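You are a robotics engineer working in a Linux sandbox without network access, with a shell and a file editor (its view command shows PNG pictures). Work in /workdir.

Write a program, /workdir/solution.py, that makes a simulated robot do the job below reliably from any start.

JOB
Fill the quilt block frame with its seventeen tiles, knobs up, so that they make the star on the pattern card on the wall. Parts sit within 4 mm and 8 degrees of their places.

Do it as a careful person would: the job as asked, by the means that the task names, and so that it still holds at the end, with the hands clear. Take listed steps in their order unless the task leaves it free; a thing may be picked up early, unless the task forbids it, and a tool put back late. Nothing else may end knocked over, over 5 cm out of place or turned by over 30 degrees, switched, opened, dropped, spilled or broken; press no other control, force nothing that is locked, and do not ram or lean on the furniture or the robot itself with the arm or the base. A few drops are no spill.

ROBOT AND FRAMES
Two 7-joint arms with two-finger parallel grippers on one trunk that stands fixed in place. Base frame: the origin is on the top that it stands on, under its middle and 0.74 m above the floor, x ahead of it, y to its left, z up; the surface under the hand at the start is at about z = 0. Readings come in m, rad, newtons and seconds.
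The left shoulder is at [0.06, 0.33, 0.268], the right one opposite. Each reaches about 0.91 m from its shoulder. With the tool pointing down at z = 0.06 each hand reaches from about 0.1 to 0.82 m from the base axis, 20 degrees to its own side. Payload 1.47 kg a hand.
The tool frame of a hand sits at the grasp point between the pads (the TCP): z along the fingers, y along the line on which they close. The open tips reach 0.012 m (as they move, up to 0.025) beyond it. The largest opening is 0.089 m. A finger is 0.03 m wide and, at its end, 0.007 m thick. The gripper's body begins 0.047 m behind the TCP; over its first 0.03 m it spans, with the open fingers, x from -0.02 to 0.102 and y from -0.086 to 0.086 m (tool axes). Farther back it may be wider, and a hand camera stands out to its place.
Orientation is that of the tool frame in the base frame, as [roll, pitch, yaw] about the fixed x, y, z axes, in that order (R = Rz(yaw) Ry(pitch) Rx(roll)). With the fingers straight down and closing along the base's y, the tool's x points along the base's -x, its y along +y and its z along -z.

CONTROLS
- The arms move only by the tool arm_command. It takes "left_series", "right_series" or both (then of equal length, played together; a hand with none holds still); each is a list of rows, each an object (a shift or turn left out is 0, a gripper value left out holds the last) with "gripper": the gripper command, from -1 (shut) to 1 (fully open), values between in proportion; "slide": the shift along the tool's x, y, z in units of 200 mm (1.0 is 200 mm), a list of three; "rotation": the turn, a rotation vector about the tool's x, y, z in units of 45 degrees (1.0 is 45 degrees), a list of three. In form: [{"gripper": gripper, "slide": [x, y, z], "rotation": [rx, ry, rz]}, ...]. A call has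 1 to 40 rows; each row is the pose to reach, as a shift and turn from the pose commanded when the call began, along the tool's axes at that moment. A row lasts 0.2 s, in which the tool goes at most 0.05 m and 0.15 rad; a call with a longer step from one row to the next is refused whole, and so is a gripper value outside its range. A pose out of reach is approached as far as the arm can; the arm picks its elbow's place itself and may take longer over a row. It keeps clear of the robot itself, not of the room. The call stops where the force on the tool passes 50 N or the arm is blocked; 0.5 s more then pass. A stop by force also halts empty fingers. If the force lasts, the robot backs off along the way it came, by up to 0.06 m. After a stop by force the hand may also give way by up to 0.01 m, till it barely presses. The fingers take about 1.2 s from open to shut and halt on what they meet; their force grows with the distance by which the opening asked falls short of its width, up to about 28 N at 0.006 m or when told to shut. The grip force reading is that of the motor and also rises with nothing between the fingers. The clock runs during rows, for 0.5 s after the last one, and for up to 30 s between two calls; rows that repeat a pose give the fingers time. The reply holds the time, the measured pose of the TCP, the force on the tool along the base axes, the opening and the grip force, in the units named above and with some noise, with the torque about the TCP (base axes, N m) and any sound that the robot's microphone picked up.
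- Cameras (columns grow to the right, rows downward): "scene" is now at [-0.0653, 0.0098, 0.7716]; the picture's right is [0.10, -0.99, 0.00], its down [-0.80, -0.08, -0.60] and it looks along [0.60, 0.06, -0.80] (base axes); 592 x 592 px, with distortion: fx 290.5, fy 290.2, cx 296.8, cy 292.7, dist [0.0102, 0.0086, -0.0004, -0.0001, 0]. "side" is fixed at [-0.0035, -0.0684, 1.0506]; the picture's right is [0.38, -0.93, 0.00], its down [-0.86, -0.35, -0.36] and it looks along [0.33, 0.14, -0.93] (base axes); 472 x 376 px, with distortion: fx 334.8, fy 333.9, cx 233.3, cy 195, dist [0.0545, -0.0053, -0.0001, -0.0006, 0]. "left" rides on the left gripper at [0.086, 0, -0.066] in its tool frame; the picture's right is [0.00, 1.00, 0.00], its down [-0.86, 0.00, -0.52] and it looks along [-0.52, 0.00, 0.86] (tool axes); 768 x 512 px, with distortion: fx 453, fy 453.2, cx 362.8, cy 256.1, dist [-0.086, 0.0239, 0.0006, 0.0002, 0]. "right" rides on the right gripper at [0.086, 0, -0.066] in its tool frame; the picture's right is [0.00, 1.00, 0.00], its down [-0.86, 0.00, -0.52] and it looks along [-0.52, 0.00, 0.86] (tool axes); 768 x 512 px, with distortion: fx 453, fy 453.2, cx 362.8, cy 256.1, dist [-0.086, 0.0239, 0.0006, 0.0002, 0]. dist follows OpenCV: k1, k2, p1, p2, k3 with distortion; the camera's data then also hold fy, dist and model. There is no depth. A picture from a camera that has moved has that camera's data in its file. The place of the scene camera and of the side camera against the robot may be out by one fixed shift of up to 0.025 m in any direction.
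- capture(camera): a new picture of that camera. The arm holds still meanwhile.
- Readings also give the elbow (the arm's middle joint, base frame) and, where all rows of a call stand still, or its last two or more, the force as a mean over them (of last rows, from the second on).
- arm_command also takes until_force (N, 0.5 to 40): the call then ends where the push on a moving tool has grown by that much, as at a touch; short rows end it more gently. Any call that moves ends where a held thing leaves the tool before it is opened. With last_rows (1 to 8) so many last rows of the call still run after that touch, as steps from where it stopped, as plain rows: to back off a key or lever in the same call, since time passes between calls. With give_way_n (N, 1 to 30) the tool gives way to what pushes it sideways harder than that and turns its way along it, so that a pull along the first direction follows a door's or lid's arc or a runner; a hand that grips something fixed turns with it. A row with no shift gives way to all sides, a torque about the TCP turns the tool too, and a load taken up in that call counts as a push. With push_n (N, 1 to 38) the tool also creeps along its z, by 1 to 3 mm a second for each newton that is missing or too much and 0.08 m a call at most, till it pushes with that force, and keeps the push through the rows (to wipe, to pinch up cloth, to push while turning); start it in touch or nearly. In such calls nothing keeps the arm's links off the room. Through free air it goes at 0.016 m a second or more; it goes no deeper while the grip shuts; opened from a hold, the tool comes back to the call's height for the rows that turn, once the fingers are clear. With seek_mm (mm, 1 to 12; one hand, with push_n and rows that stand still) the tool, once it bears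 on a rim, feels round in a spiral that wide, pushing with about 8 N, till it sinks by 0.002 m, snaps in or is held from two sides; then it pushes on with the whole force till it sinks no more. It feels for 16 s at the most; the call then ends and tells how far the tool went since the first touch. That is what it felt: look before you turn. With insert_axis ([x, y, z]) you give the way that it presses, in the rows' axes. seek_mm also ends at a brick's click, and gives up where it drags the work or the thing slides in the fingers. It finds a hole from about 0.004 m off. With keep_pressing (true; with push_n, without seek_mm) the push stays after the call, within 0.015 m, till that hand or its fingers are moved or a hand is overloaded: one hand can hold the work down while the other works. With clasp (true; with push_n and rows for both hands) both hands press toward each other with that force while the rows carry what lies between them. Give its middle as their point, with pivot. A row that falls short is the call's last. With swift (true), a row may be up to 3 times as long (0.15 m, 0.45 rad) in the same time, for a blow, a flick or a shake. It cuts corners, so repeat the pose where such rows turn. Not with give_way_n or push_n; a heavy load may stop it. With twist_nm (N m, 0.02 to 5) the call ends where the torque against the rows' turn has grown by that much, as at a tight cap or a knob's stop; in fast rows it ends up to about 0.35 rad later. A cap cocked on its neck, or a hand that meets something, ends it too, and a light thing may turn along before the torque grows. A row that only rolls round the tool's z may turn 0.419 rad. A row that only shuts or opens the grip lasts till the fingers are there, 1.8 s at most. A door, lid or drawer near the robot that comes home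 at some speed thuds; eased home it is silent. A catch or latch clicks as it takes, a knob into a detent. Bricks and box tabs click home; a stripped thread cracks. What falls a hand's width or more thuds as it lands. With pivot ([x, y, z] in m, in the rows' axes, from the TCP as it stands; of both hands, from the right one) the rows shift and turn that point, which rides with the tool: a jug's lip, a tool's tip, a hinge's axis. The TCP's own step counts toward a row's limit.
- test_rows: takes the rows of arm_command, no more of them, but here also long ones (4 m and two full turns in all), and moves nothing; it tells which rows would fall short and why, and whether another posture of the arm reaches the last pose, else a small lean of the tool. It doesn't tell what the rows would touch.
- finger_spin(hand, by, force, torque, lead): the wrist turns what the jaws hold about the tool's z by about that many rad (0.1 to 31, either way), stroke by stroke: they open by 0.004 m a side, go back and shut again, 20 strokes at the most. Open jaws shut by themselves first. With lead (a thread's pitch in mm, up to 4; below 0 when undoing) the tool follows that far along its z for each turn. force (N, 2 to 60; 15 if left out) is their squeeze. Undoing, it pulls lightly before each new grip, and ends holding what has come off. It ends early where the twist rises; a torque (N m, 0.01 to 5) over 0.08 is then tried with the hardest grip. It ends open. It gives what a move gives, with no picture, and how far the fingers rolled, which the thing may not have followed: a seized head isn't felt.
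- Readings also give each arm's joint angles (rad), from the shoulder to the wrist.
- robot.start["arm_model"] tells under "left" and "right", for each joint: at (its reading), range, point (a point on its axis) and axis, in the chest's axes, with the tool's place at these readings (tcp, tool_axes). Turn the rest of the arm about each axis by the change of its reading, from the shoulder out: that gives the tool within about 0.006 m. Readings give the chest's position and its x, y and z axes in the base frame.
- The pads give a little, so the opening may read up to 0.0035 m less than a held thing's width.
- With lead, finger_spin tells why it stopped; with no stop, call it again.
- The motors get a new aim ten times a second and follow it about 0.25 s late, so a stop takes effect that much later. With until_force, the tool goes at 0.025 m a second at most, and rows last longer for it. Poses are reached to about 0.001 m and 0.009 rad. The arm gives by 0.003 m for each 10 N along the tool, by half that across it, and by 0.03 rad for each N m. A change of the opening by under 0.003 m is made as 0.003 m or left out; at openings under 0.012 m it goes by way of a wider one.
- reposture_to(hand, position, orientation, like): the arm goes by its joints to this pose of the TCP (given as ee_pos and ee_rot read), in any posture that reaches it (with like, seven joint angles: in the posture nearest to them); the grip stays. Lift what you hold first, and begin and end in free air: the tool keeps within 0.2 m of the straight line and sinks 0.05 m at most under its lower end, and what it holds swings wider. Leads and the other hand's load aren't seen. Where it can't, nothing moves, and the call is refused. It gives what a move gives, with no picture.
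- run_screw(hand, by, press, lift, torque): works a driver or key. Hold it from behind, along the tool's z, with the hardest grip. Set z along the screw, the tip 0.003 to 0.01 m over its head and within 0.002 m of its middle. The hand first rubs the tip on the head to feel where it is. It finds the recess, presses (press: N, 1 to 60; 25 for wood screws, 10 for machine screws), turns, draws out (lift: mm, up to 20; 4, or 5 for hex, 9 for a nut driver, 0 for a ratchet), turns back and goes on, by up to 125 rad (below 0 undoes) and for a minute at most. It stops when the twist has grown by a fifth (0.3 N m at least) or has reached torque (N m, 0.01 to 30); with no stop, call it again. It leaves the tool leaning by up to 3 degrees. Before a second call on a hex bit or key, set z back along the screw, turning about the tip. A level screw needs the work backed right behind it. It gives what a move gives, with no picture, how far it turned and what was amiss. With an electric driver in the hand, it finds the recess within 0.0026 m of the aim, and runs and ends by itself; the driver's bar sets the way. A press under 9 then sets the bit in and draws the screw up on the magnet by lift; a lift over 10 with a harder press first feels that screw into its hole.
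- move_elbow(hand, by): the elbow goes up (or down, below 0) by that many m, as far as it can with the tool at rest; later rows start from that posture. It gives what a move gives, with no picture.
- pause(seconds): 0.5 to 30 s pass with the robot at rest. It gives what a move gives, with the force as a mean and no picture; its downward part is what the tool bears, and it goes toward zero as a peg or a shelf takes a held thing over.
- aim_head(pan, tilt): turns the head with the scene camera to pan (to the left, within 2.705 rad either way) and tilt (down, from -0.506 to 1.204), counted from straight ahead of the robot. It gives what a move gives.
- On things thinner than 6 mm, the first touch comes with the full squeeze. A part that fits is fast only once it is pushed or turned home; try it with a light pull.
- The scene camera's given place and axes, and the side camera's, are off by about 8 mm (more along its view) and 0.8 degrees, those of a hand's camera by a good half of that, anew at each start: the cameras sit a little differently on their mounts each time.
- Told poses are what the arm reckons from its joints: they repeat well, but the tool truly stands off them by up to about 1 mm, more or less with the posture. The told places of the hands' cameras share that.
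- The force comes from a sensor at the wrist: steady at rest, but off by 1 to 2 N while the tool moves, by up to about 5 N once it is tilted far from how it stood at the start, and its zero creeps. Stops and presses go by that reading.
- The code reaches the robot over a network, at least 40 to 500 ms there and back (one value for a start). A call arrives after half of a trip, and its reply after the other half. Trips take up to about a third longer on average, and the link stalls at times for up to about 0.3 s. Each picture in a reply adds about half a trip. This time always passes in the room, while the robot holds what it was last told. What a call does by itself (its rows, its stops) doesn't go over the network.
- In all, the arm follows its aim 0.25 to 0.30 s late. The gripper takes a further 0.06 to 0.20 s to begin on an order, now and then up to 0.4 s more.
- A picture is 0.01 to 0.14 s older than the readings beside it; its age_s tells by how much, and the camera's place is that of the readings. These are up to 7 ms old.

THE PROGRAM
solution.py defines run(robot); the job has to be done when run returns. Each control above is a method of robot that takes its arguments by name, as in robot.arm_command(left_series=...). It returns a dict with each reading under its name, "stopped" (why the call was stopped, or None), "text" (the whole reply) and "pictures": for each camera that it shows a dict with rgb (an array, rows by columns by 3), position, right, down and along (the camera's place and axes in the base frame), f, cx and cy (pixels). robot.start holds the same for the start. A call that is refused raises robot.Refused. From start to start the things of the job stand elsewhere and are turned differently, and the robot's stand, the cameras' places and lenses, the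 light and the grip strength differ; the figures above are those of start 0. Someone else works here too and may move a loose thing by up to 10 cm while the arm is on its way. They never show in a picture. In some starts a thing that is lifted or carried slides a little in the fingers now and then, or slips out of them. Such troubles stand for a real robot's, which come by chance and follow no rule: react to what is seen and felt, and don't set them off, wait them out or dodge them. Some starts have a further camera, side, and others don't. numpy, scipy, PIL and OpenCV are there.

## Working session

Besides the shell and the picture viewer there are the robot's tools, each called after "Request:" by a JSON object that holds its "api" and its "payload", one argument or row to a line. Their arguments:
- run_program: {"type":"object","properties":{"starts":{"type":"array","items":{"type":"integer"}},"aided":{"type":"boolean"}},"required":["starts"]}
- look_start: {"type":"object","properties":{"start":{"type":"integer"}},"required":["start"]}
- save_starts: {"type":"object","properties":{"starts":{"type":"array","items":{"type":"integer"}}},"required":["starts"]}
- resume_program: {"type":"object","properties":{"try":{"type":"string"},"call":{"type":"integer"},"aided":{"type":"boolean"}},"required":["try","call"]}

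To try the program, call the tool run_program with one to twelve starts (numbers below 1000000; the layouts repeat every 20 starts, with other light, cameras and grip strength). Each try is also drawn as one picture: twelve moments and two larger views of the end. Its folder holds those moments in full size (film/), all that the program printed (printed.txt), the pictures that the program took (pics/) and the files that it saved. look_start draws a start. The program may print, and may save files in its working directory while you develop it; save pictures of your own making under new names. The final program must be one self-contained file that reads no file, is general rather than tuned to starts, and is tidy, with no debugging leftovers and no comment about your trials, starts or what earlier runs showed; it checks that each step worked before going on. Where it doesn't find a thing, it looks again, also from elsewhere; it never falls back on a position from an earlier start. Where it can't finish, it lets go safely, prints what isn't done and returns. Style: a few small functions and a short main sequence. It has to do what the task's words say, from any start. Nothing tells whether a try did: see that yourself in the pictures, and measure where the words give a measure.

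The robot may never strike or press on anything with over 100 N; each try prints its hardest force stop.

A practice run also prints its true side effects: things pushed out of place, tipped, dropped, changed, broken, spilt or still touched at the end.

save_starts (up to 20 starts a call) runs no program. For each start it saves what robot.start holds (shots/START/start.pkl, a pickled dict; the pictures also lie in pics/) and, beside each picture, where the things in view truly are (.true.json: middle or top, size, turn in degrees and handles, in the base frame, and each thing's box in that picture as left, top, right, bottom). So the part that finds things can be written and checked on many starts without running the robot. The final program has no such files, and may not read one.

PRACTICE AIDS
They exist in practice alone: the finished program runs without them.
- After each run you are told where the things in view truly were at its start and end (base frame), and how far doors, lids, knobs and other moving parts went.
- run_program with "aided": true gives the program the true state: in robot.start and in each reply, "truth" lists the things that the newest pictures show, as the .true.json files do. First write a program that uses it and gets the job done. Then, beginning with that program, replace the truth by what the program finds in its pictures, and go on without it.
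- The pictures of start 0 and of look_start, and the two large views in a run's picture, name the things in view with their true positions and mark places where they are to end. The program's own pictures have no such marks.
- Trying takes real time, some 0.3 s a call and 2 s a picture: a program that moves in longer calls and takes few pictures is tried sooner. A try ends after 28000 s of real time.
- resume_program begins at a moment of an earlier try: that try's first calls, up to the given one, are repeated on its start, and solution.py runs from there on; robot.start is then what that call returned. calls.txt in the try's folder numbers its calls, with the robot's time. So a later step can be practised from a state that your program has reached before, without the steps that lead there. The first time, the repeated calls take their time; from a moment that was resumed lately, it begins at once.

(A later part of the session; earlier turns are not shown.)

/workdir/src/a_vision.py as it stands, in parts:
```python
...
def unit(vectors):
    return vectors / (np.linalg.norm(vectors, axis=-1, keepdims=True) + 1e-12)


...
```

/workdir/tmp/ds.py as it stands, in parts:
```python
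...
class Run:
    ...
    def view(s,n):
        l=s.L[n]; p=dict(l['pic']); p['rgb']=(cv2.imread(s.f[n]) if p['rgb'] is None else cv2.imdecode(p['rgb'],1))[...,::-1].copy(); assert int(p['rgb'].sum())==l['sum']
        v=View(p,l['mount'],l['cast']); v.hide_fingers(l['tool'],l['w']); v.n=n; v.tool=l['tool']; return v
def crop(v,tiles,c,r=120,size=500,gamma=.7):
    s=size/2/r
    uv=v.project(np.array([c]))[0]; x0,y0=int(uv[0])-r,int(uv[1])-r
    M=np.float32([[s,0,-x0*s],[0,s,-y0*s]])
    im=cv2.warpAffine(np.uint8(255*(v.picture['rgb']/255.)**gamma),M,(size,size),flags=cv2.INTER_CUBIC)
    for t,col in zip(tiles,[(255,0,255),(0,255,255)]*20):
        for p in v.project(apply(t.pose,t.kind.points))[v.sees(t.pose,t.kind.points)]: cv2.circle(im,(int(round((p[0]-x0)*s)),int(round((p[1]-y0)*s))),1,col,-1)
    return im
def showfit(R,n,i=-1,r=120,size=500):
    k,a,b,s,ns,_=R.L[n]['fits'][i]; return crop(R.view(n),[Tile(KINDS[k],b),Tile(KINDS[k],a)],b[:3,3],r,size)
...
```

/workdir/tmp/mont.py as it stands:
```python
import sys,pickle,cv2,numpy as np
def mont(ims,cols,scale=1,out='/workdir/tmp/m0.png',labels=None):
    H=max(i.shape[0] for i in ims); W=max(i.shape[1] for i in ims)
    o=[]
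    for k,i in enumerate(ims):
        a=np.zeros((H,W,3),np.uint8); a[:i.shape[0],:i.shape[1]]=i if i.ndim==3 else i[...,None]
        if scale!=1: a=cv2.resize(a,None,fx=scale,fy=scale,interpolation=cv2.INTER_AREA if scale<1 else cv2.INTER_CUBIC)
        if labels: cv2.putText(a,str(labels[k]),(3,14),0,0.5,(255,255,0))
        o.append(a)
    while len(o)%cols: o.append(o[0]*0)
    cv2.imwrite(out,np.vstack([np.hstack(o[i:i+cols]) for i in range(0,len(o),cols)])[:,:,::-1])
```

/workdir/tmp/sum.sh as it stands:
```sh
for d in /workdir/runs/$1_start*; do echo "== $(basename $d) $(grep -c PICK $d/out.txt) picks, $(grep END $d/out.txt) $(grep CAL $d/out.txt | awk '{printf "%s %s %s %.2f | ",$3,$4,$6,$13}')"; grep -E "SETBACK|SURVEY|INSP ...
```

```bash
cd /workdir; sh tmp/sum.sh 008 | cut -c1-600; cat > tmp/ctx.sh <<'E'
# ctx.sh run pattern before after [nth]
f=/workdir/runs/$1/out.txt; n=$(grep -nE "$2" $f | sed -n "${5:-1}p" | cut -d: -f1); sed -n "$((n-$3)),$((n+$4))p" $f | sed -E 's/\[[^]]*\] F/F/; s/ clk [0-9.]+//; s/ +/ /g; s/stopped in row ([0-9]+) \([a-z]+ hand\): /STOP\1 /; s/on the tool changed.*//' | cut -c1-${W:-150}
E
sh tmp/ctx.sh 008_start1 SETBACK 42 0; echo; sh tmp/ctx.sh 008_start2 SETBACK 42 0 2 | grep -vE "look|cmd[1-4] "
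```

```text
== 008_start1 19 picks,  779 END (340.5 -100.0 y-0.0 0.96 | (340.3 -100.4 y-0.0 0.97 | 
[17 + 0];a cream triangle won't go into its seat;gggg-------------;[13 + 4];a cream triangle won't go into its seat;ggggc------------;[12 + 5];a cream triangle lies out of reach;ggggccc----------;[10 + 7];ggggccccbbbbrrrry;
== 008_start13 17 picks,  766 END (339.2 -0.3 y-0.0 0.95 | (339.8 -0.1 y-0.0 0.98 | 
[16 + 0];the right arm fell short: stopped in row 13 (right hand): the held thing left the tool; th;ggggccccbbbbrr---;[2 + 14];no loose red triangle is in view;ggggccccbbbbrrr--;[1 + 15];no loose red triangle is in view;ggggccccbbbbrrr--;[1 + 15];no loose red triangle is in view;ggggccccbbbbrrr--;[1 + 15];no loose red triangle is in view;ggggccccbbbbrrr--;[1 + 15];no loose red triangle is in view;ggggccccbbbbrrr--;[1 + 15];no loose red triangle is in view;ggggccccbbbbrrr--;[1 + 15];no loose red triangle is in view;ggggccccbbbbrrr--;[1 + 15];ggggccccbbbbrrr-y;
== 008_start14 0 picks,  254 END (289.5 -100.5 y0.0 0.97 | (289.6 -100.3 y-0.0 0.98 | 
the left arm can't reach there safely;-----------------;the left arm can't reach there safely;-----------------;the left arm can't reach there safely;-----------------;the left arm can't reach there safely;-----------------;the left arm can't reach there safely;-----------------;the left arm can't reach there safely;-----------------;the left arm can't reach there safely;-----------------;the left arm can't reach there safely;-----------------;the left arm can't reach there safely;-----------------;the left arm can't reach there safely;-----------------;the left arm can't reach there safely;--
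== 008_start2 22 picks,  946 END (340.6 49.6 y0.0 0.97 | (340.3 49.7 y-0.0 0.97 | 
[17 + 0];the fingers missed the knob of a blue triangle;ggggccccbb-------;[7 + 10];ggggcc-cbbbbrrrry;[1 + 16];a cream triangle won't go into its seat;ggggcc-cbbbbrrrry;[1 + 16];a cream triangle won't go into its seat;ggggcc-cbbbbrrrry;[1 + 16];a cream triangle won't go into its seat;ggggcc-cbbbbrrrry;[1 + 16];ggggccccbbbbrrrry;
== 008_start3 17 picks,  502 END (339.8 -0.9 y0.0 0.97 | (339.3 -0.8 y0.1 0.97 | 
[17 + 0];ggggccccbbbbrrrry;
== 008_start8 17 picks,  517 END (340.1 0.2 y-0.0 0.97 | (340.0 -0.8 y-0.1 0.98 | 
[17 + 0];ggggccccbbbbrrrry;
 [g 0.3 -0.1 y0.1 s1.00] 165 post r (419.9 -461.0 275.2 y-0.1 t0.2) F [0.3, 0.8, 0.1] w 0.0275 
 166 
PICK left cream triangle (207.6 71.9 18.8 y52.3 t1.3) seat (83.3 0.0 1.3 y0.0 t0.0) grip (0.3 -1.0 27.9 y-75.0 t5.7) (0.3 -1.0 27.9 y-75.0 t5.7)
 167 post l (213.8 67.1 130.7 y-22.6 t5.8) F [-0.4, -0.2, -0.3] w 0.0275 
 167 look 36
 167 refine cream 1 (207.6 71.9 18.8 y52.3 t1.3) -> (208.0 72.0 18.8 y52.5 t0.7) 1.00
 168 cmd3 l (211.2 70.3 71.8 y-22.6 t5.9) F [-0.3, -0.2, -0.3] w 0.0275 
 169 cmd9 l (209.2 71.4 46.7 y-22.6 t5.9) F [-0.1, -0.3, -0.2] w 0.0275 
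 171 cmd1 l (209.2 70.9 46.9 y-22.6 t5.7) F [-0.1, -0.5, 0.1] w 0.0128 
 173 cmd6 l (209.0 71.5 98.7 y-22.6 t5.7) F [-0.3, -0.2, -0.3] w 0.0128 
 177 cmd14 l (420.7 -100.4 97.7 y-75.1 t5.6) F [-0.2, -0.2, -0.3] w 0.0128 
 178 look 37
 178 refine cream 1 (420.4 -99.5 69.8 y-0.1 t0.1) -> (421.5 -103.1 68.7 y0.2 t1.0) 0.91
 178 HELD (1.8 -0.0 27.8 y-75.1 t5.7) -> (5.6 -0.1 28.5 y-75.4 t4.9)
 179 cmd1 l (419.2 -97.2 99.7 y-75.4 t5.1) F [-0.1, -0.4, -0.4] w 0.0128 
 183 cmd17 l (419.6 -98.0 59.8 y-75.4 t5.2) F [0.1, -0.4, 1.0] w 0.0128 STOP16 the force 
 185 cmd4 l (419.8 -96.9 98.5 y-75.4 t5.1) F [-0.1, -0.2, -0.6] w 0.0128 
 186 look 38
 186 refine cream 1 (419.2 -96.4 70.6 y-0.3 t1.1) -> (420.5 -98.6 70.0 y-0.6 t1.6) 0.94
 186 HELD (1.8 -0.0 27.8 y-75.1 t5.7) -> (4.3 -0.6 28.2 y-74.7 t3.7)
 187 cmd1 l (419.9 -99.1 98.4 y-74.7 t3.6) F [-0.1, -0.3, -0.2] w 0.0128 
 191 cmd17 l (420.0 -99.5 59.5 y-74.8 t3.6) F [-0.1, -0.5, 0.7] w 0.0128 STOP16 the force 
 193 cmd4 l (420.0 -98.9 98.6 y-74.7 t3.6) F [0.0, -0.2, -0.1] w 0.0128 
 194 look 39
 194 refine cream 1 (420.0 -98.9 70.7 y0.3 t2.1) -> (420.9 -101.0 70.2 y-0.2 t0.2) 0.97
 194 HELD (1.8 -0.0 27.8 y-75.1 t5.7) -> (4.0 -0.3 28.2 y-74.5 t3.8)
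 195 cmd1 l (419.9 -97.0 98.3 y-74.7 t3.6) F [0.0, -0.5, -0.1] w 0.0128 
 199 cmd17 l (420.5 -97.2 59.5 y-74.8 t3.6) F [0.1, -0.5, 0.4] w 0.0128 STOP16 the force 
 201 cmd4 l (420.0 -97.1 98.3 y-74.8 t3.6) F [-0.1, -0.3, -0.2] w 0.0128 
 202 look 40
 202 refine cream 1 (420.0 -97.1 70.4 y0.2 t2.1) -> (421.2 -98.9 69.9 y-0.2 t0.3) 0.97
 202 HELD (1.8 -0.0 27.8 y-75.1 t5.7) -> (3.9 -0.6 28.2 y-74.6 t3.8)
 203 cmd1 l (417.8 -97.1 98.1 y-74.8 t3.6) F [-0.1, -0.2, -0.1] w 0.0128 
 207 cmd17 l (418.1 -97.7 59.6 y-74.8 t3.6) F [0.0, -0.4, 0.4] w 0.0128 STOP16 the force 
 209 cmd4 l (417.2 -97.2 98.6 y-74.8 t3.6) F [0.0, -0.4, -0.4] w 0.0128 
 210 look 41
 210 refine cream 1 (417.2 -97.2 70.7 y0.2 t2.1) -> (418.4 -99.1 70.2 y-0.2 t0.3) 0.97
 210 HELD (1.8 -0.0 27.8 y-75.1 t5.7) -> (3.9 -0.6 28.2 y-74.6 t3.8)
 211 cmd1 l (418.2 -99.4 98.3 y-74.8 t3.6) F [-0.2, -0.3, -0.3] w 0.0128 
 215 cmd17 l (417.9 -99.5 59.6 y-74.8 t3.6) F [-0.2, -0.1, 0.5] w 0.0128 STOP16 the force 
 217 cmd4 l (417.9 -99.0 98.3 y-74.8 t3.9) F [-0.1, -0.2, -0.6] w 0.0128 
 217 
SETBACK a cream triangle won't go into its seat

 595 refine cream 1 (256.0 47.3 25.8 y179.9 t0.7) -> (255.6 47.3 25.9 y179.9 t0.4) 1.00
 597 cmd9 r (256.2 47.0 53.4 y60.1 t0.3) F [0.1, 0.3, 0.1] w 0.0277 
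 601 cmd5 r (255.7 47.1 97.7 y60.1 t0.3) F [0.2, 0.6, 0.0] w 0.013 
 603 refine cream 1 (257.0 49.3 70.0 y-179.9 t0.2) -> (256.6 51.2 70.3 y-180.0 t1.2) 0.69
 603 refine cream 1 (257.0 49.3 70.0 y-179.9 t0.2) -> (255.4 52.4 69.2 y179.6 t0.5) 0.81
 603 HELD (-0.0 -0.0 27.0 y-120.0 t0.0) -> (1.9 -3.0 27.8 y-119.5 t0.8)
 608 cmd17 r (259.7 46.5 62.0 y60.5 t0.9) F [-0.1, 0.3, 0.1] w 0.013 STOP14 the force 
 610 refine cream 1 (258.6 46.3 71.8 y-179.4 t0.9) -> (258.1 48.1 72.0 y-179.6 t1.7) 0.81
 610 HELD (-0.0 -0.0 27.0 y-120.0 t0.0) -> (1.3 -1.2 26.8 y-119.8 t0.8)
 615 cmd17 r (258.5 46.2 62.3 y60.0 t0.5) F [-0.3, 0.4, 1.0] w 0.013 STOP15 the force 
 618 refine cream 1 (258.7 46.7 69.7 y180.0 t0.6) -> (259.0 47.0 69.8 y178.1 t1.9) 0.57
 618 refine cream 1 (258.7 46.7 69.7 y180.0 t0.6) -> (256.2 51.5 70.1 y179.2 t1.1) 0.83
 618 HELD (-0.0 -0.0 27.0 y-120.0 t0.0) -> (2.9 -4.6 26.6 y-119.2 t0.5)
 622 cmd17 r (261.2 45.1 62.1 y60.8 t0.7) F [0.1, 0.4, 0.7] w 0.013 STOP14 the force 
 625 refine cream 1 (261.1 45.2 70.5 y-179.2 t0.8) -> (261.9 45.5 70.2 y179.7 t1.1) 0.65
 625 refine cream 1 (261.1 45.2 70.5 y-179.2 t0.8) -> (258.4 49.4 71.0 y-179.8 t1.5) 0.78
 625 HELD (-0.0 -0.0 27.0 y-120.0 t0.0) -> (2.3 -4.4 26.5 y-119.4 t0.7)
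 630 cmd17 r (258.7 46.0 61.8 y60.8 t0.6) F [0.1, 0.4, 0.1] w 0.013 STOP14 the force 
 632 refine cream 1 (259.0 46.3 69.8 y-179.3 t0.7) -> (259.6 46.6 70.1 y-180.0 t0.7) 0.61
 632 refine cream 1 (259.0 46.3 69.8 y-179.3 t0.7) -> (256.4 51.0 71.5 y179.8 t0.2) 0.86
 632 HELD (-0.0 -0.0 27.0 y-120.0 t0.0) -> (2.8 -4.5 25.3 y-119.2 t0.7)
 637 cmd17 r (258.7 43.1 61.6 y60.8 t0.6) F [0.0, 0.6, -0.1] w 0.013 STOP14 the force 
 638 
SETBACK a cream triangle won't go into its seat
```

```bash
cd /workdir/tmp && grep -B3 -E "^ (603|618)   HELD" ../runs/008_start2/out.txt | grep look; grep -B1 -E "INSPECT" ../runs/008_start2/out.txt | sed -n 4p | cut -c1-420;  grep -E "INSPECT|SURVEY|look" ../runs/008_start2/out.txt | grep -B1 -E "INSPECT" | head -6;  grep -E "SURVEY|look" ../runs/008_start13/out.txt | grep -B1 SURVEY | grep look | tr '\n' ' '; grep "refine red" ../runs/008_start13/out.txt | grep -E "\(5[3-7][0-9]\.[0-9] 2[4-9]" | head -12; python3 - <<'E'
from ds import *
R=Run('008_start1'); R2=Run('008_start2'); R3=Run('008_start13')
held=[n for n,l in enumerate(R2.L) if l['w']<.02 and l['fits'] and l['fits'][0][0]==1]
h1=[n for n,l in enumerate(R.L) if l['w']<.02 and l['fits'] and l['fits'][0][0]==1]
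ins=[n for n,l in enumerate(R2.L) if len(l['fits'])==17 and len(l['fits'][0][4])==1]
c=(.55,.265,.015)
ims=[showfit(R,37,r=190),showfit(R,h1[7],r=190),showfit(R2,held[4],r=190),showfit(R2,held[6],r=190),showfit(R2,ins[1],6,r=90)]
for n in (12,13):
    ims.append(crop(R3.view(n),[],c,60))
best=sorted((n for n,l in enumerate(R3.L) if n>24 and l['tool'][2,3]>.2 and l['h']=='left'),key=lambda n:-unit(np.array(R3.L[n]['pic']['position'])-c)[0])
ims+=[crop(R3.view(n),[],c,60) for n in best[:2]]; print(best[:2],[R3.L[n]['pic']['position'] for n in [12,13]+best[:2]])
mont(ims,3)
E
```

```text
 603     look 111
 618     look 113
 [g 0.4 0.2 y0.0 s1.00] [g -0.6 0.0 y-0.0 s1.00] [g -0.6 -0.3 y0.0 s1.00] [g 0.0 -0.4 y-0.1 s1.00] [c -0.1 0.9 y0.1 s0.94] [c -0.5 0.2 y-0.1 s0.94] [c -0.6 -2.4 y-0.1 s1.00] [c -0.9 -2.0 y-0.4 s0.94] [c -1.1 -2.3 y-0.1 s0.94] [c 1.7 -0.3 y0.0 s1.00] [b 0.4 0.3 y-0.1 s1.00] [b -0.3 1.0 y0.4 s1.00] [b 0.1 -0.2 y-0.1 s1.00] [b 1.0 -0.7 y-0.1 s1.00] [r 1.0 -0.2 y-0.7 s1.00] [r 0.8 -0.0 y0.3 s0.92] [r -1.0 0.3 y0.7 s0.98]
 339     look 61
INSPECT ggggccccbb-------
--
 560     look 97
INSPECT ggggcc-cbbbbrrrry
--
  55     look 23  440     look 81  498     look 99  532     look 114  579     look 129  618     look 144  655     look 159  693     look 174  730     look 189 [179, 180] [array([0.65, 0.42, 0.32]), array([0.65, 0.25, 0.32]), array([0.64, 0.3 , 0.32]), array([0.64, 0.11, 0.32])]
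```

View /workdir/tmp/m0.png

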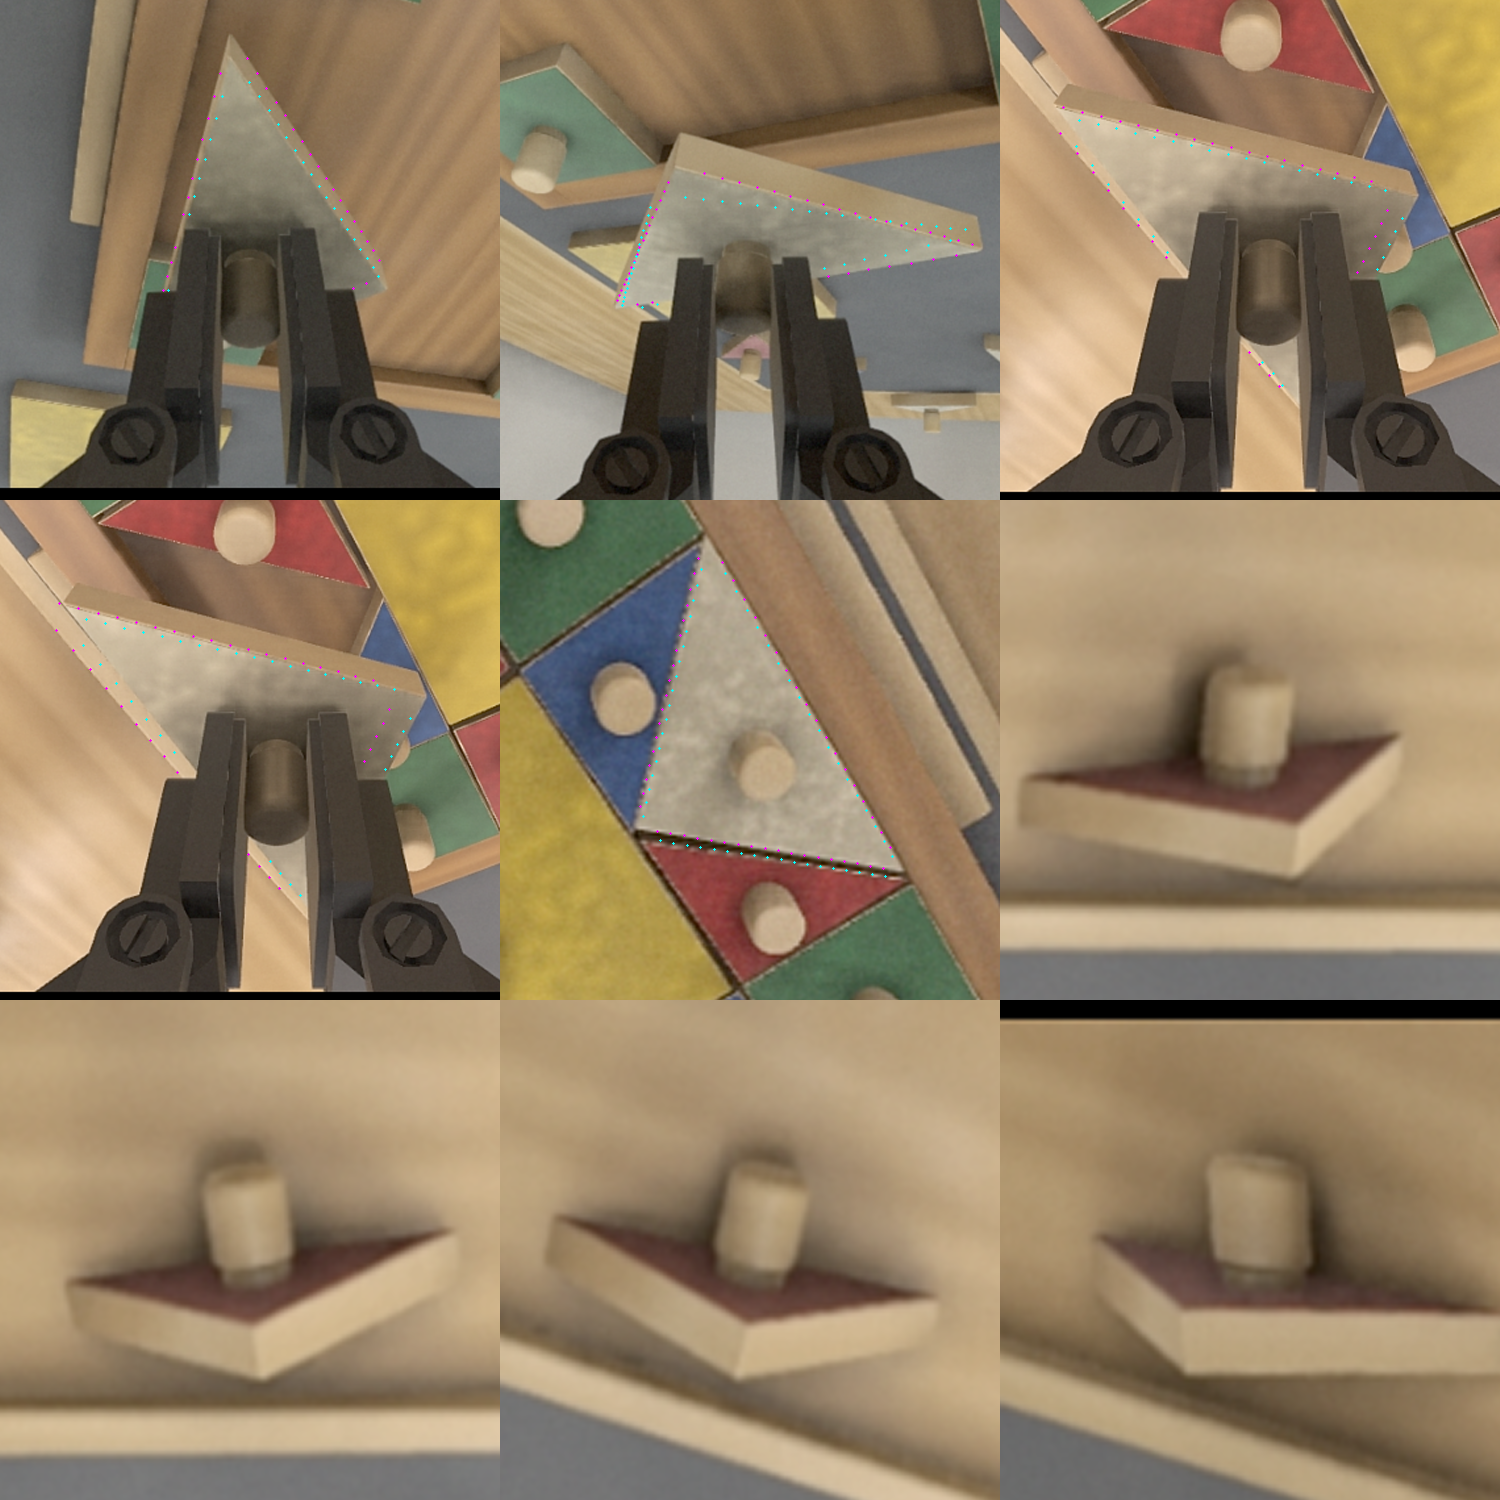

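```bash
cd /workdir && cat build.sh && wc -l src/* && cat src/a_vision.py
```

```text
cd /workdir; cat src/a_vision.py src/b_arm.py src/c_job.py > tmp/sol.py
if [ "$1" = final ]; then cp tmp/sol.py solution.py; else cat tmp/sol.py src/z_dev.py > solution.py; fi
python3 -c "import sys; sys.path.insert(0,'/workdir'); sys.dont_write_bytecode=True; import solution"
  369 src/a_vision.py
  156 src/b_arm.py
  242 src/c_job.py
   40 src/z_dev.py
  807 total
"""Fill the quilt block frame with its seventeen tiles, as the card on the wall shows.

Poses are 4 x 4 matrices in the base frame; lengths are in m and angles in rad. A tile's own
frame sits at the foot of its knob, z along the knob and x toward a triangle's long side.
"""
import itertools
from collections import Counter
from contextlib import suppress
from dataclasses import dataclass

import cv2
import numpy as np
from scipy.optimize import least_squares
from scipy.spatial.transform import Rotation

MAT_Z, FLOOR_Z, RAIL_Z = 0.0095, 0.0173, 0.025 # mat, floor of the frame, top of its rails
INNER, OUTER = 0.1005, 0.1163                  # half widths of the frame's rails
THICK, KNOB_HEIGHT, KNOB_RADIUS = 0.009, 0.018, 0.0065
TABLE = np.array([0.41, 0.61])                 # from the frame to the table's edges, where walls stand
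FINGER_TIP = 0.025                             # beyond the TCP, with the fingers nearly shut
CARRY_Z = 0.095                                # TCP height at which a held tile clears all knobs
OPEN, SHUT = -0.38, -1.0
ROUNDS, TRIES = 30, 7                          # fresh looks in all, and tries for one seat
ROUGH = np.array([0.004, 0.004, 0.003, 0.1, 0.1, 0.1])   # doubt in a pose: shifts, then turns
UP = np.array([0.0, 0.0, 1.0])
RNG = np.random.default_rng(0)


class Setback(Exception):
    """A step did not work."""


def check(condition, problem):
    if not condition:
        raise Setback(problem)


# ---------------------------------------------------------------- geometry

def pose(position=(0, 0, 0), turn=(0, 0, 0)):
    """Pose (or stack of poses) from positions and rotation vectors."""
    position, turn = np.broadcast_arrays(np.asarray(position, float), np.asarray(turn, float))
    result = np.zeros(position.shape[:-1] + (4, 4))
    result[..., :3, :3] = Rotation.from_rotvec(turn.copy()).as_matrix()
    result[..., :3, 3] = position
    result[..., 3, 3] = 1
    return result


def apply(poses, points):
    return np.asarray(points) @ poses[..., :3, :3].swapaxes(-1, -2) + poses[..., None, :3, 3]


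def shifted(at, shift=(0, 0, 0), turn=(0, 0, 0)):
    """The pose moved along, and turned in place about, the base axes."""
    result = pose(turn=turn) @ at
    result[..., :3, 3] = at[..., :3, 3] + shift
    return result


def turn_between(start, end):
    return Rotation.from_matrix(end[..., :3, :3] @ start[..., :3, :3].swapaxes(-1, -2)).as_rotvec()


def spins(count):
    """So many turns about z, evenly spread round the circle."""
    return pose(turn=np.outer(np.arange(count) * 2 * np.pi / count, UP))


def distance(a, b):
    return np.linalg.norm(a[:3, 3] - b[:3, 3])


def tilt(at):
    """The angle between a pose's z axis and the vertical."""
    return np.arccos(np.clip(np.abs(at[..., 2, 2]), 0, 1))


def unit(vectors):
    return vectors / (np.linalg.norm(vectors, axis=-1, keepdims=True) + 1e-12)


def square(side):
    return np.array([(1, -1, 0), (1, 1, 0), (-1, 1, 0), (-1, -1, 0)]) * side / 2


def triangle(leg):
    return np.array([(1, -3, 0), (1, 3, 0), (-2, 0, 0)]) * leg / np.sqrt(18)


def outline(corners, fractions):
    """Points at these fractions of a polygon's sides, and their outward normals."""
    sides = np.roll(corners, -1, axis=0) - corners
    points = corners[:, None] + sides[:, None] * np.asarray(fractions)[:, None]
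    return points.reshape(-1, 3), np.repeat(unit(np.cross(sides, UP)), len(fractions), axis=0)


class Kind:
    """A kind of tile.

    hue: log(R/G) and log(G/B) of its paint, give or take spread.
    channel: the mix of log R, G and B that falls at the paint's edge.
    """

    def __init__(self, name, corners, hue, spread, channel):
        self.name, self.corners = name, corners
        self.hue, self.spread, self.channel = hue, spread, channel
        self.points, self.normals = outline(corners, np.linspace(0.08, 0.92, 18))
        self.symmetry = 4 if len(corners) == 4 else 1
        self.radius = np.linalg.norm(corners, axis=1).max()


class Rails:
    """The top edges of the frame's rails, leaving out where the cleats lie against them."""
    channel = (1, 0, 0)
    inner = outline(square(2 * INNER), np.linspace(0.05, 0.95, 24))
    outer = outline(square(2 * OUTER), np.r_[0.03:0.22:6j, 0.78:0.97:6j])
    points, normals = np.vstack([inner[0], outer[0]]), np.vstack([-inner[1], outer[1]])


GREEN = Kind("green square", square(0.0482), (-0.42, 0.39), 0.33, (-1, 1.5, -0.5))
CREAM = Kind("cream triangle", triangle(0.0690), (0.07, 0.21), 0.10, (0, 0.3, 0.7))
RED = Kind("red triangle", triangle(0.0467), (0.97, 0.10), 0.50, (1, -1, 0))
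BLUE = Kind("blue triangle", triangle(0.0467), (-0.30, -0.41), 0.33, (-0.5, -0.5, 1))
YELLOW = Kind("yellow square", square(0.0982), (0.17, 1.03), 0.32, (-0.5, 1.8, -0.9))
KINDS = (GREEN, CREAM, RED, BLUE, YELLOW)


@dataclass(eq=False)
class Tile:
    kind: Kind
    pose: np.ndarray


# ---------------------------------------------------------------- seeing

def sample(image, pixels):
    flat = pixels.reshape(-1, pixels.shape[-2], 2).astype(np.float32)
    values = cv2.remap(image, flat, None, cv2.INTER_LINEAR, borderMode=cv2.BORDER_REPLICATE)
    return values.reshape(pixels.shape[:-1] + image.shape[2:])


class View:
    """A picture with its camera; mount corrects the told place, cast the colours."""

    def __init__(self, picture, mount=np.eye(4), cast=(0, 0, 0)):
        self.picture = picture
        axes = np.column_stack([picture[name] for name in ("right", "down", "along")])
        self.camera = pose(picture["position"], Rotation.from_matrix(axes).as_rotvec()) @ mount
        smooth = cv2.GaussianBlur(picture["rgb"].astype(np.float32), (0, 0), 0.7)
        self.logs = np.log(smooth + 4) - np.float32(cast)
        self.clear = np.pad(np.ones(np.subtract(smooth.shape[:2], 12), np.float32), 6)
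        self.paints = {}

    def project(self, points, camera=None):
        camera = self.camera if camera is None else camera
        local = (points - camera[:3, 3]) @ camera[:3, :3]
        depth = np.maximum(local[..., 2], 1e-3)
        x, y = np.clip(local[..., 0] / depth, -2, 2), np.clip(local[..., 1] / depth, -2, 2)
        lens = self.picture
        k1, k2, p1, p2, k3 = lens.get("dist", np.zeros(5))
        r2 = x * x + y * y
        gain = 1 + r2 * (k1 + r2 * (k2 + r2 * k3)) + 2 * (p1 * y + p2 * x)
        return np.stack([(x * gain + p2 * r2) * lens["f"] + lens["cx"],
                         (y * gain + p1 * r2) * lens.get("fy", lens["f"]) + lens["cy"]], axis=-1)

    def hide_fingers(self, tool, opening):
        for side, (thick, end) in itertools.product((-1, 1), ((0.008, 0.026), (0.018, 0.004))):
            across = side * (opening / 2 + np.array([-0.001, thick]))
            box = list(itertools.product((-0.016, 0.016), across, (-0.045, end)))
            cv2.fillConvexPoly(self.clear, cv2.convexHull(np.int32(self.project(apply(tool, box)))), 0)

    def paint(self, kind):
        """How much each pixel looks like this kind's paint, from 0 to 1."""
        if kind not in self.paints:
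            off = np.linalg.norm(np.diff(self.logs, axis=2) + np.float32(kind.hue), axis=2)
            self.paints[kind] = np.clip(2.5 - 2 * off / kind.spread, 0, 1) * self.clear
        return self.paints[kind]

    def strike_out(self, tile):
        """Take no more notice of this tile's paint."""
        corners = self.project(apply(tile.pose, 1.15 * tile.kind.corners))
        cv2.fillConvexPoly(self.paint(tile.kind), np.int32(corners), 0)

    def sees(self, at, points):
        """Which points of a face are in view, and behind neither a finger nor the knob."""
        eye = apply(np.linalg.inv(at), [self.camera[:3, 3]])
        rays = eye - points
        rise = rays[..., :2] * KNOB_HEIGHT / np.maximum(rays[..., 2:], 1e-3)
        nearest = np.clip(-(points[:, :2] * rise).sum(-1) / ((rise * rise).sum(-1) + 1e-12), 0, 1)
        miss = np.linalg.norm(points[:, :2] + rise * nearest[..., None], axis=-1)
        in_picture = sample(self.clear, self.project(apply(at, points))) > 0.99
        return in_picture & (miss > KNOB_RADIUS + 0.001) & (unit(eye)[..., 2] > 0.25)


def ground(middle, half_x, half_y, step, z):
    """A level grid of points; rows run along x and columns along y."""
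    x, y = np.mgrid[-half_x:half_x + step / 2:step, -half_y:half_y + step / 2:step]
    return np.stack([x + middle[0], y + middle[1], np.full_like(x, z)], axis=-1)


def search(shape, views, guesses, spread, rounds=7):
    """Anneal from the guesses to the pose at which the shape's outline stands out best."""
    points, step = shape.points[1::3], 0.002 * shape.normals[1::3]
    channels = [view.logs @ np.float32(shape.channel) for view in views]
    count = 1600
    for shrink in 0.6 ** np.arange(rounds):
        noise = RNG.normal(size=(count, 6)) * spread * shrink
        noise[:len(guesses)] = 0
        poses = shifted(guesses[np.arange(count) % len(guesses)], noise[:, :3], noise[:, 3:])
        total, seen = 0, 0.3 * len(points)
        for view, channel in zip(views, channels):
            inside, outside = (view.project(apply(poses, points + s)) for s in (-step, step))
            contrast = np.clip((sample(channel, inside) - sample(channel, outside)) / 0.25, -0.3, 1)
            if shape is not Rails:
                contrast = (contrast + 0.3) * (sample(view.paint(shape), inside) + 0.3)
            visible = view.sees(poses, points)
            total, seen = total + (contrast * visible).sum(1), seen + visible.sum(1)
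        guesses, count = poses[np.argsort(-total / seen)[:30]], 450
    return guesses[0]


def find_edges(shape, view, at, reach):
    """Edges within reach of the outline: its points, their pixels and normals, and the count in view.

    Reach and normals are scaled by how far a sound edge may lie off, given blur and unpainted rims.
    """
    slack = np.hypot(1, 0.0005 * view.picture["f"] / distance(view.camera, at))
    visible = view.sees(at, shape.points)
    pixels, ahead, out = (view.project(apply(at, shape.points + 1e-4 * step))
                          for step in (0, np.cross(UP, shape.normals), shape.normals))
    along = unit(ahead - pixels)
    normals = along[:, ::-1] * (1, -1)
    normals *= np.sign((normals * (out - pixels)).sum(1, keepdims=True))
    offsets = np.arange(-reach * slack - 1.5, reach * slack + 1.6, 0.5)
    lines = pixels[:, None] + offsets[:, None] * normals[:, None]
    profile = np.mean([sample(view.logs, lines + k * along[:, None]) for k in (-1.5, 0, 1.5)], 0) @ shape.channel
    profile = np.maximum(profile, profile.max(axis=1, keepdims=True) - 0.55)   # the first fall counts
    fall = (profile[:, :-4] - profile[:, 4:]) * sample(view.clear, lines[:, 2:-2])
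    peak = fall[:, 1:-1].argmax(1) + 1
    before, top, after = (fall[np.arange(len(peak)), peak + k] for k in (-1, 0, 1))
    offset = offsets[peak + 2] + 0.25 * (before - after) / np.minimum(before - 2 * top + after, -1e-6)
    good = visible & (top > 0.04) & (top >= np.maximum(before, after))
    return shape.points[good], (pixels + offset[:, None] * normals)[good], normals[good] / slack, visible.sum()


def fit(shape, views, model, doubt, guesses):
    """Fit model(x) -> (shape's pose, camera mount) to the edges; doubt is how far x may stray.

    Returns the model's result and the share of the visible outline that lies on edges.
    """
    x = np.zeros(len(doubt) + 1)   # the last one is how much blur swells the outline

    def misses(x):
        at, mount = model(x[:-1] * doubt)
        return np.concatenate([
            ((view.project(apply(at, points), view.camera @ mount) - pixels) * normals).sum(1)
            for view, (points, pixels, normals, _) in zip(views, edges)]) + 0.15 * x[-1]

    for reach in (4, 2.5, 1.5):
        edges = [find_edges(shape, view, at, reach) for view, at in zip(views, guesses)]
        weights = 1
        for _ in range(3):
            x = least_squares(lambda x: np.r_[weights * misses(x), x], x, method="lm").x
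            weights = 1 / np.hypot(1, misses(x) * 3 / reach)
        at, mount = model(x[:-1] * doubt)
        guesses = [view.camera @ np.linalg.inv(view.camera @ mount) @ at for view in views]
    return at, mount, (np.abs(misses(x)) < 1).sum() / max(sum(edge[3] for edge in edges), 12)


def refine(tile, views, doubt, guess=None):
    """The tile fitted to the edges near the guess, and how well the views bear it out, from 0 to 1."""
    at, _, share = fit(tile.kind, views, lambda x: (shifted(tile.pose, x[:3], x[3:]), np.eye(4)), doubt,
                       [tile.pose if guess is None else guess] * len(views))
    inside = tile.kind.points - 0.003 * tile.kind.normals
    knob = np.outer(np.linspace(0.3, 1, len(inside)), KNOB_HEIGHT * UP)
    weights = (1.5, 0 if tile.kind is CREAM else -1)   # the bare knob can pass for cream, but for no other paint
    paint = np.concatenate([(weights @ sample(view.paint(tile.kind), view.project(apply(at, [inside, knob]))))
                            [view.sees(at, inside)] for view in views])
    return Tile(tile.kind, at), share * min(1, paint.sum() / max(len(paint), 1))


def resting_turns(kind, tipped):
    """Rough turns in which a tile rests: knob up and, if tipped, also on each of its sides."""
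    sides = outline(kind.corners, [0.5])[1][::kind.symmetry]
    return [spins(24) @ pose(turn=lean) for lean in [0 * UP] + tipped * list(1.7 * np.cross(UP, sides))]


def painted_spots(kind, views, grid):
    """Yield the spots of the grid that show this kind's paint, the plainest first."""
    pixels = [view.project(grid) for view in views]
    cover = sum(sample(view.clear, at) for view, at in zip(views, pixels))
    fresh = grid[..., 0] > 0.09   # ahead of the robot's own feet
    for _ in range(14):
        paint = [cv2.blur(sample(view.paint(kind), at), (5, 5)) for view, at in zip(views, pixels)]
        blobs = np.max(paint, axis=0) if kind is not CREAM else sum(paint) / np.maximum(cover, 1)
        blobs = cv2.GaussianBlur(blobs, (0, 0), kind.radius / 0.012) * fresh
        if blobs.max() > 0.3:
            spot = grid.reshape(-1, 3)[blobs.argmax()]
            fresh &= np.linalg.norm(grid - spot, axis=2) > 0.5 * kind.radius
            yield spot


def find_tiles(kind, views, grid):
    """Yield the tiles of this kind that the views show over the grid, those with the knob up first."""
    for tipped in (False, True):
        for spot in painted_spots(kind, views, grid):
            near = sorted(views, key=lambda view: -sample(view.paint(kind), view.project(spot + kind.points / 2)).sum())[:3]
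            fits = [refine(Tile(kind, search(kind, near, pose(spot) @ turns, 2 * ROUGH)), near, ROUGH)
                    for turns in resting_turns(kind, tipped)]
            tile, support = max(fits, key=lambda found: found[1])
            if support > 0.7:
                for view in views:
                    view.strike_out(tile)
                yield tile


def find_frame(view):
    """The frame's rough pose: a warm square amid the grey mat, which lies on the warm table."""
    grid = ground((0.375, 0), 0.376, 0.752, 0.004, RAIL_Z)
    warmth = sample(view.logs[..., 0] - view.logs[..., 2], view.project(grid))
    x, y = np.abs(ground((0, 0), 0.22, 0.4, 0.004, 0)[..., :2]).transpose(2, 0, 1)
    wood = np.float32((x > 0.16) | (np.maximum(x, y) < OUTER))
    _, match, _, (column, row) = cv2.minMaxLoc(cv2.matchTemplate(warmth, wood, cv2.TM_CCOEFF_NORMED))
    check(match > 0.5, "the frame is not in view")
    return pose(grid[row + len(x) // 2, column + len(x[0]) // 2])


def read_card(view, frame):
    """The star's seats in the frame's axes, in the order of filling: from the rails inward."""
    wall = apply(frame @ pose((TABLE[0], 0, 0.3), (0, -np.pi / 2, 0)), ground((0, 0), 0.29, 0.6, 0.002, 0))
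    logs = sample(view.logs, view.project(wall))
    yellow = cv2.blur(logs[..., :2].min(axis=2) - logs[..., 2], (3, 3))
    peak = cv2.erode(yellow, np.ones((21, 21)))
    _, labels, boxes, middles = cv2.connectedComponentsWithStats(np.uint8(yellow > 0.7 * peak.max()))
    centre = labels.flat[peak.argmax()]
    scale = np.sqrt(boxes[centre, cv2.CC_STAT_AREA]) / 0.1

    def places(x, y, yaw):
        return list(spins(4) @ pose((x, y, FLOOR_Z + THICK - RAIL_Z), yaw * UP))

    points = places(0.2 / 3, 0.1 / 3, -np.pi / 4) + places(0.2 / 3, -0.1 / 3, np.pi / 4)
    redness = sample(logs @ np.float32((1, 0, -1)), middles[centre] - scale * np.array(points)[:, 1::-1, 3])
    redness -= redness.mean()
    check((redness > 0.3).sum() == (redness < -0.3).sum() == 4, "the pattern card can't be read")
    return ([Tile(GREEN, at) for at in places(0.075, 0.075, 0)]
            + [Tile(CREAM, at) for at in places(0.25 / 3, 0, 0)]
            + [Tile(RED if red > 0 else BLUE, at) for red, at in zip(redness, points)]
            + [Tile(YELLOW, places(0, 0, 0)[0])])


def calibrate(views, rough):
    """The frame's pose and the camera's mount that agree with all views of the empty frame."""
    guesses = [search(Rails, [view], rough[None], (0.015, 0.015, 0.001, 0, 0, 0.04)) for view in views]
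    middle = np.median([at[:3, 3] for at in guesses], axis=0)
    yaw = np.median([turn_between(np.eye(4), at)[2] for at in guesses])

    def model(x):
        return pose((*(middle[:2] + x[:2]), RAIL_Z), (0, 0, yaw + x[2])), pose(x[3:6], x[6:])

    return fit(Rails, views, model, (0.01, 0.01, 0.05) + (0.006,) * 3 + (0.012,) * 3, guesses)


def colour_cast(views, frame):
    """The camera's colour cast, read off the grey mat on both sides of the frame."""
    mat = np.vstack([apply(frame, ground((0, y), 0.14, 0.15, 0.005, MAT_Z - RAIL_Z)) for y in (-0.3, 0.3)])
    logs = np.vstack([sample(view.logs, view.project(mat))[sample(view.clear, view.project(mat)) > 0.99]
                      for view in views])
    return np.median(logs - logs[:, 1:2], axis=0)
```

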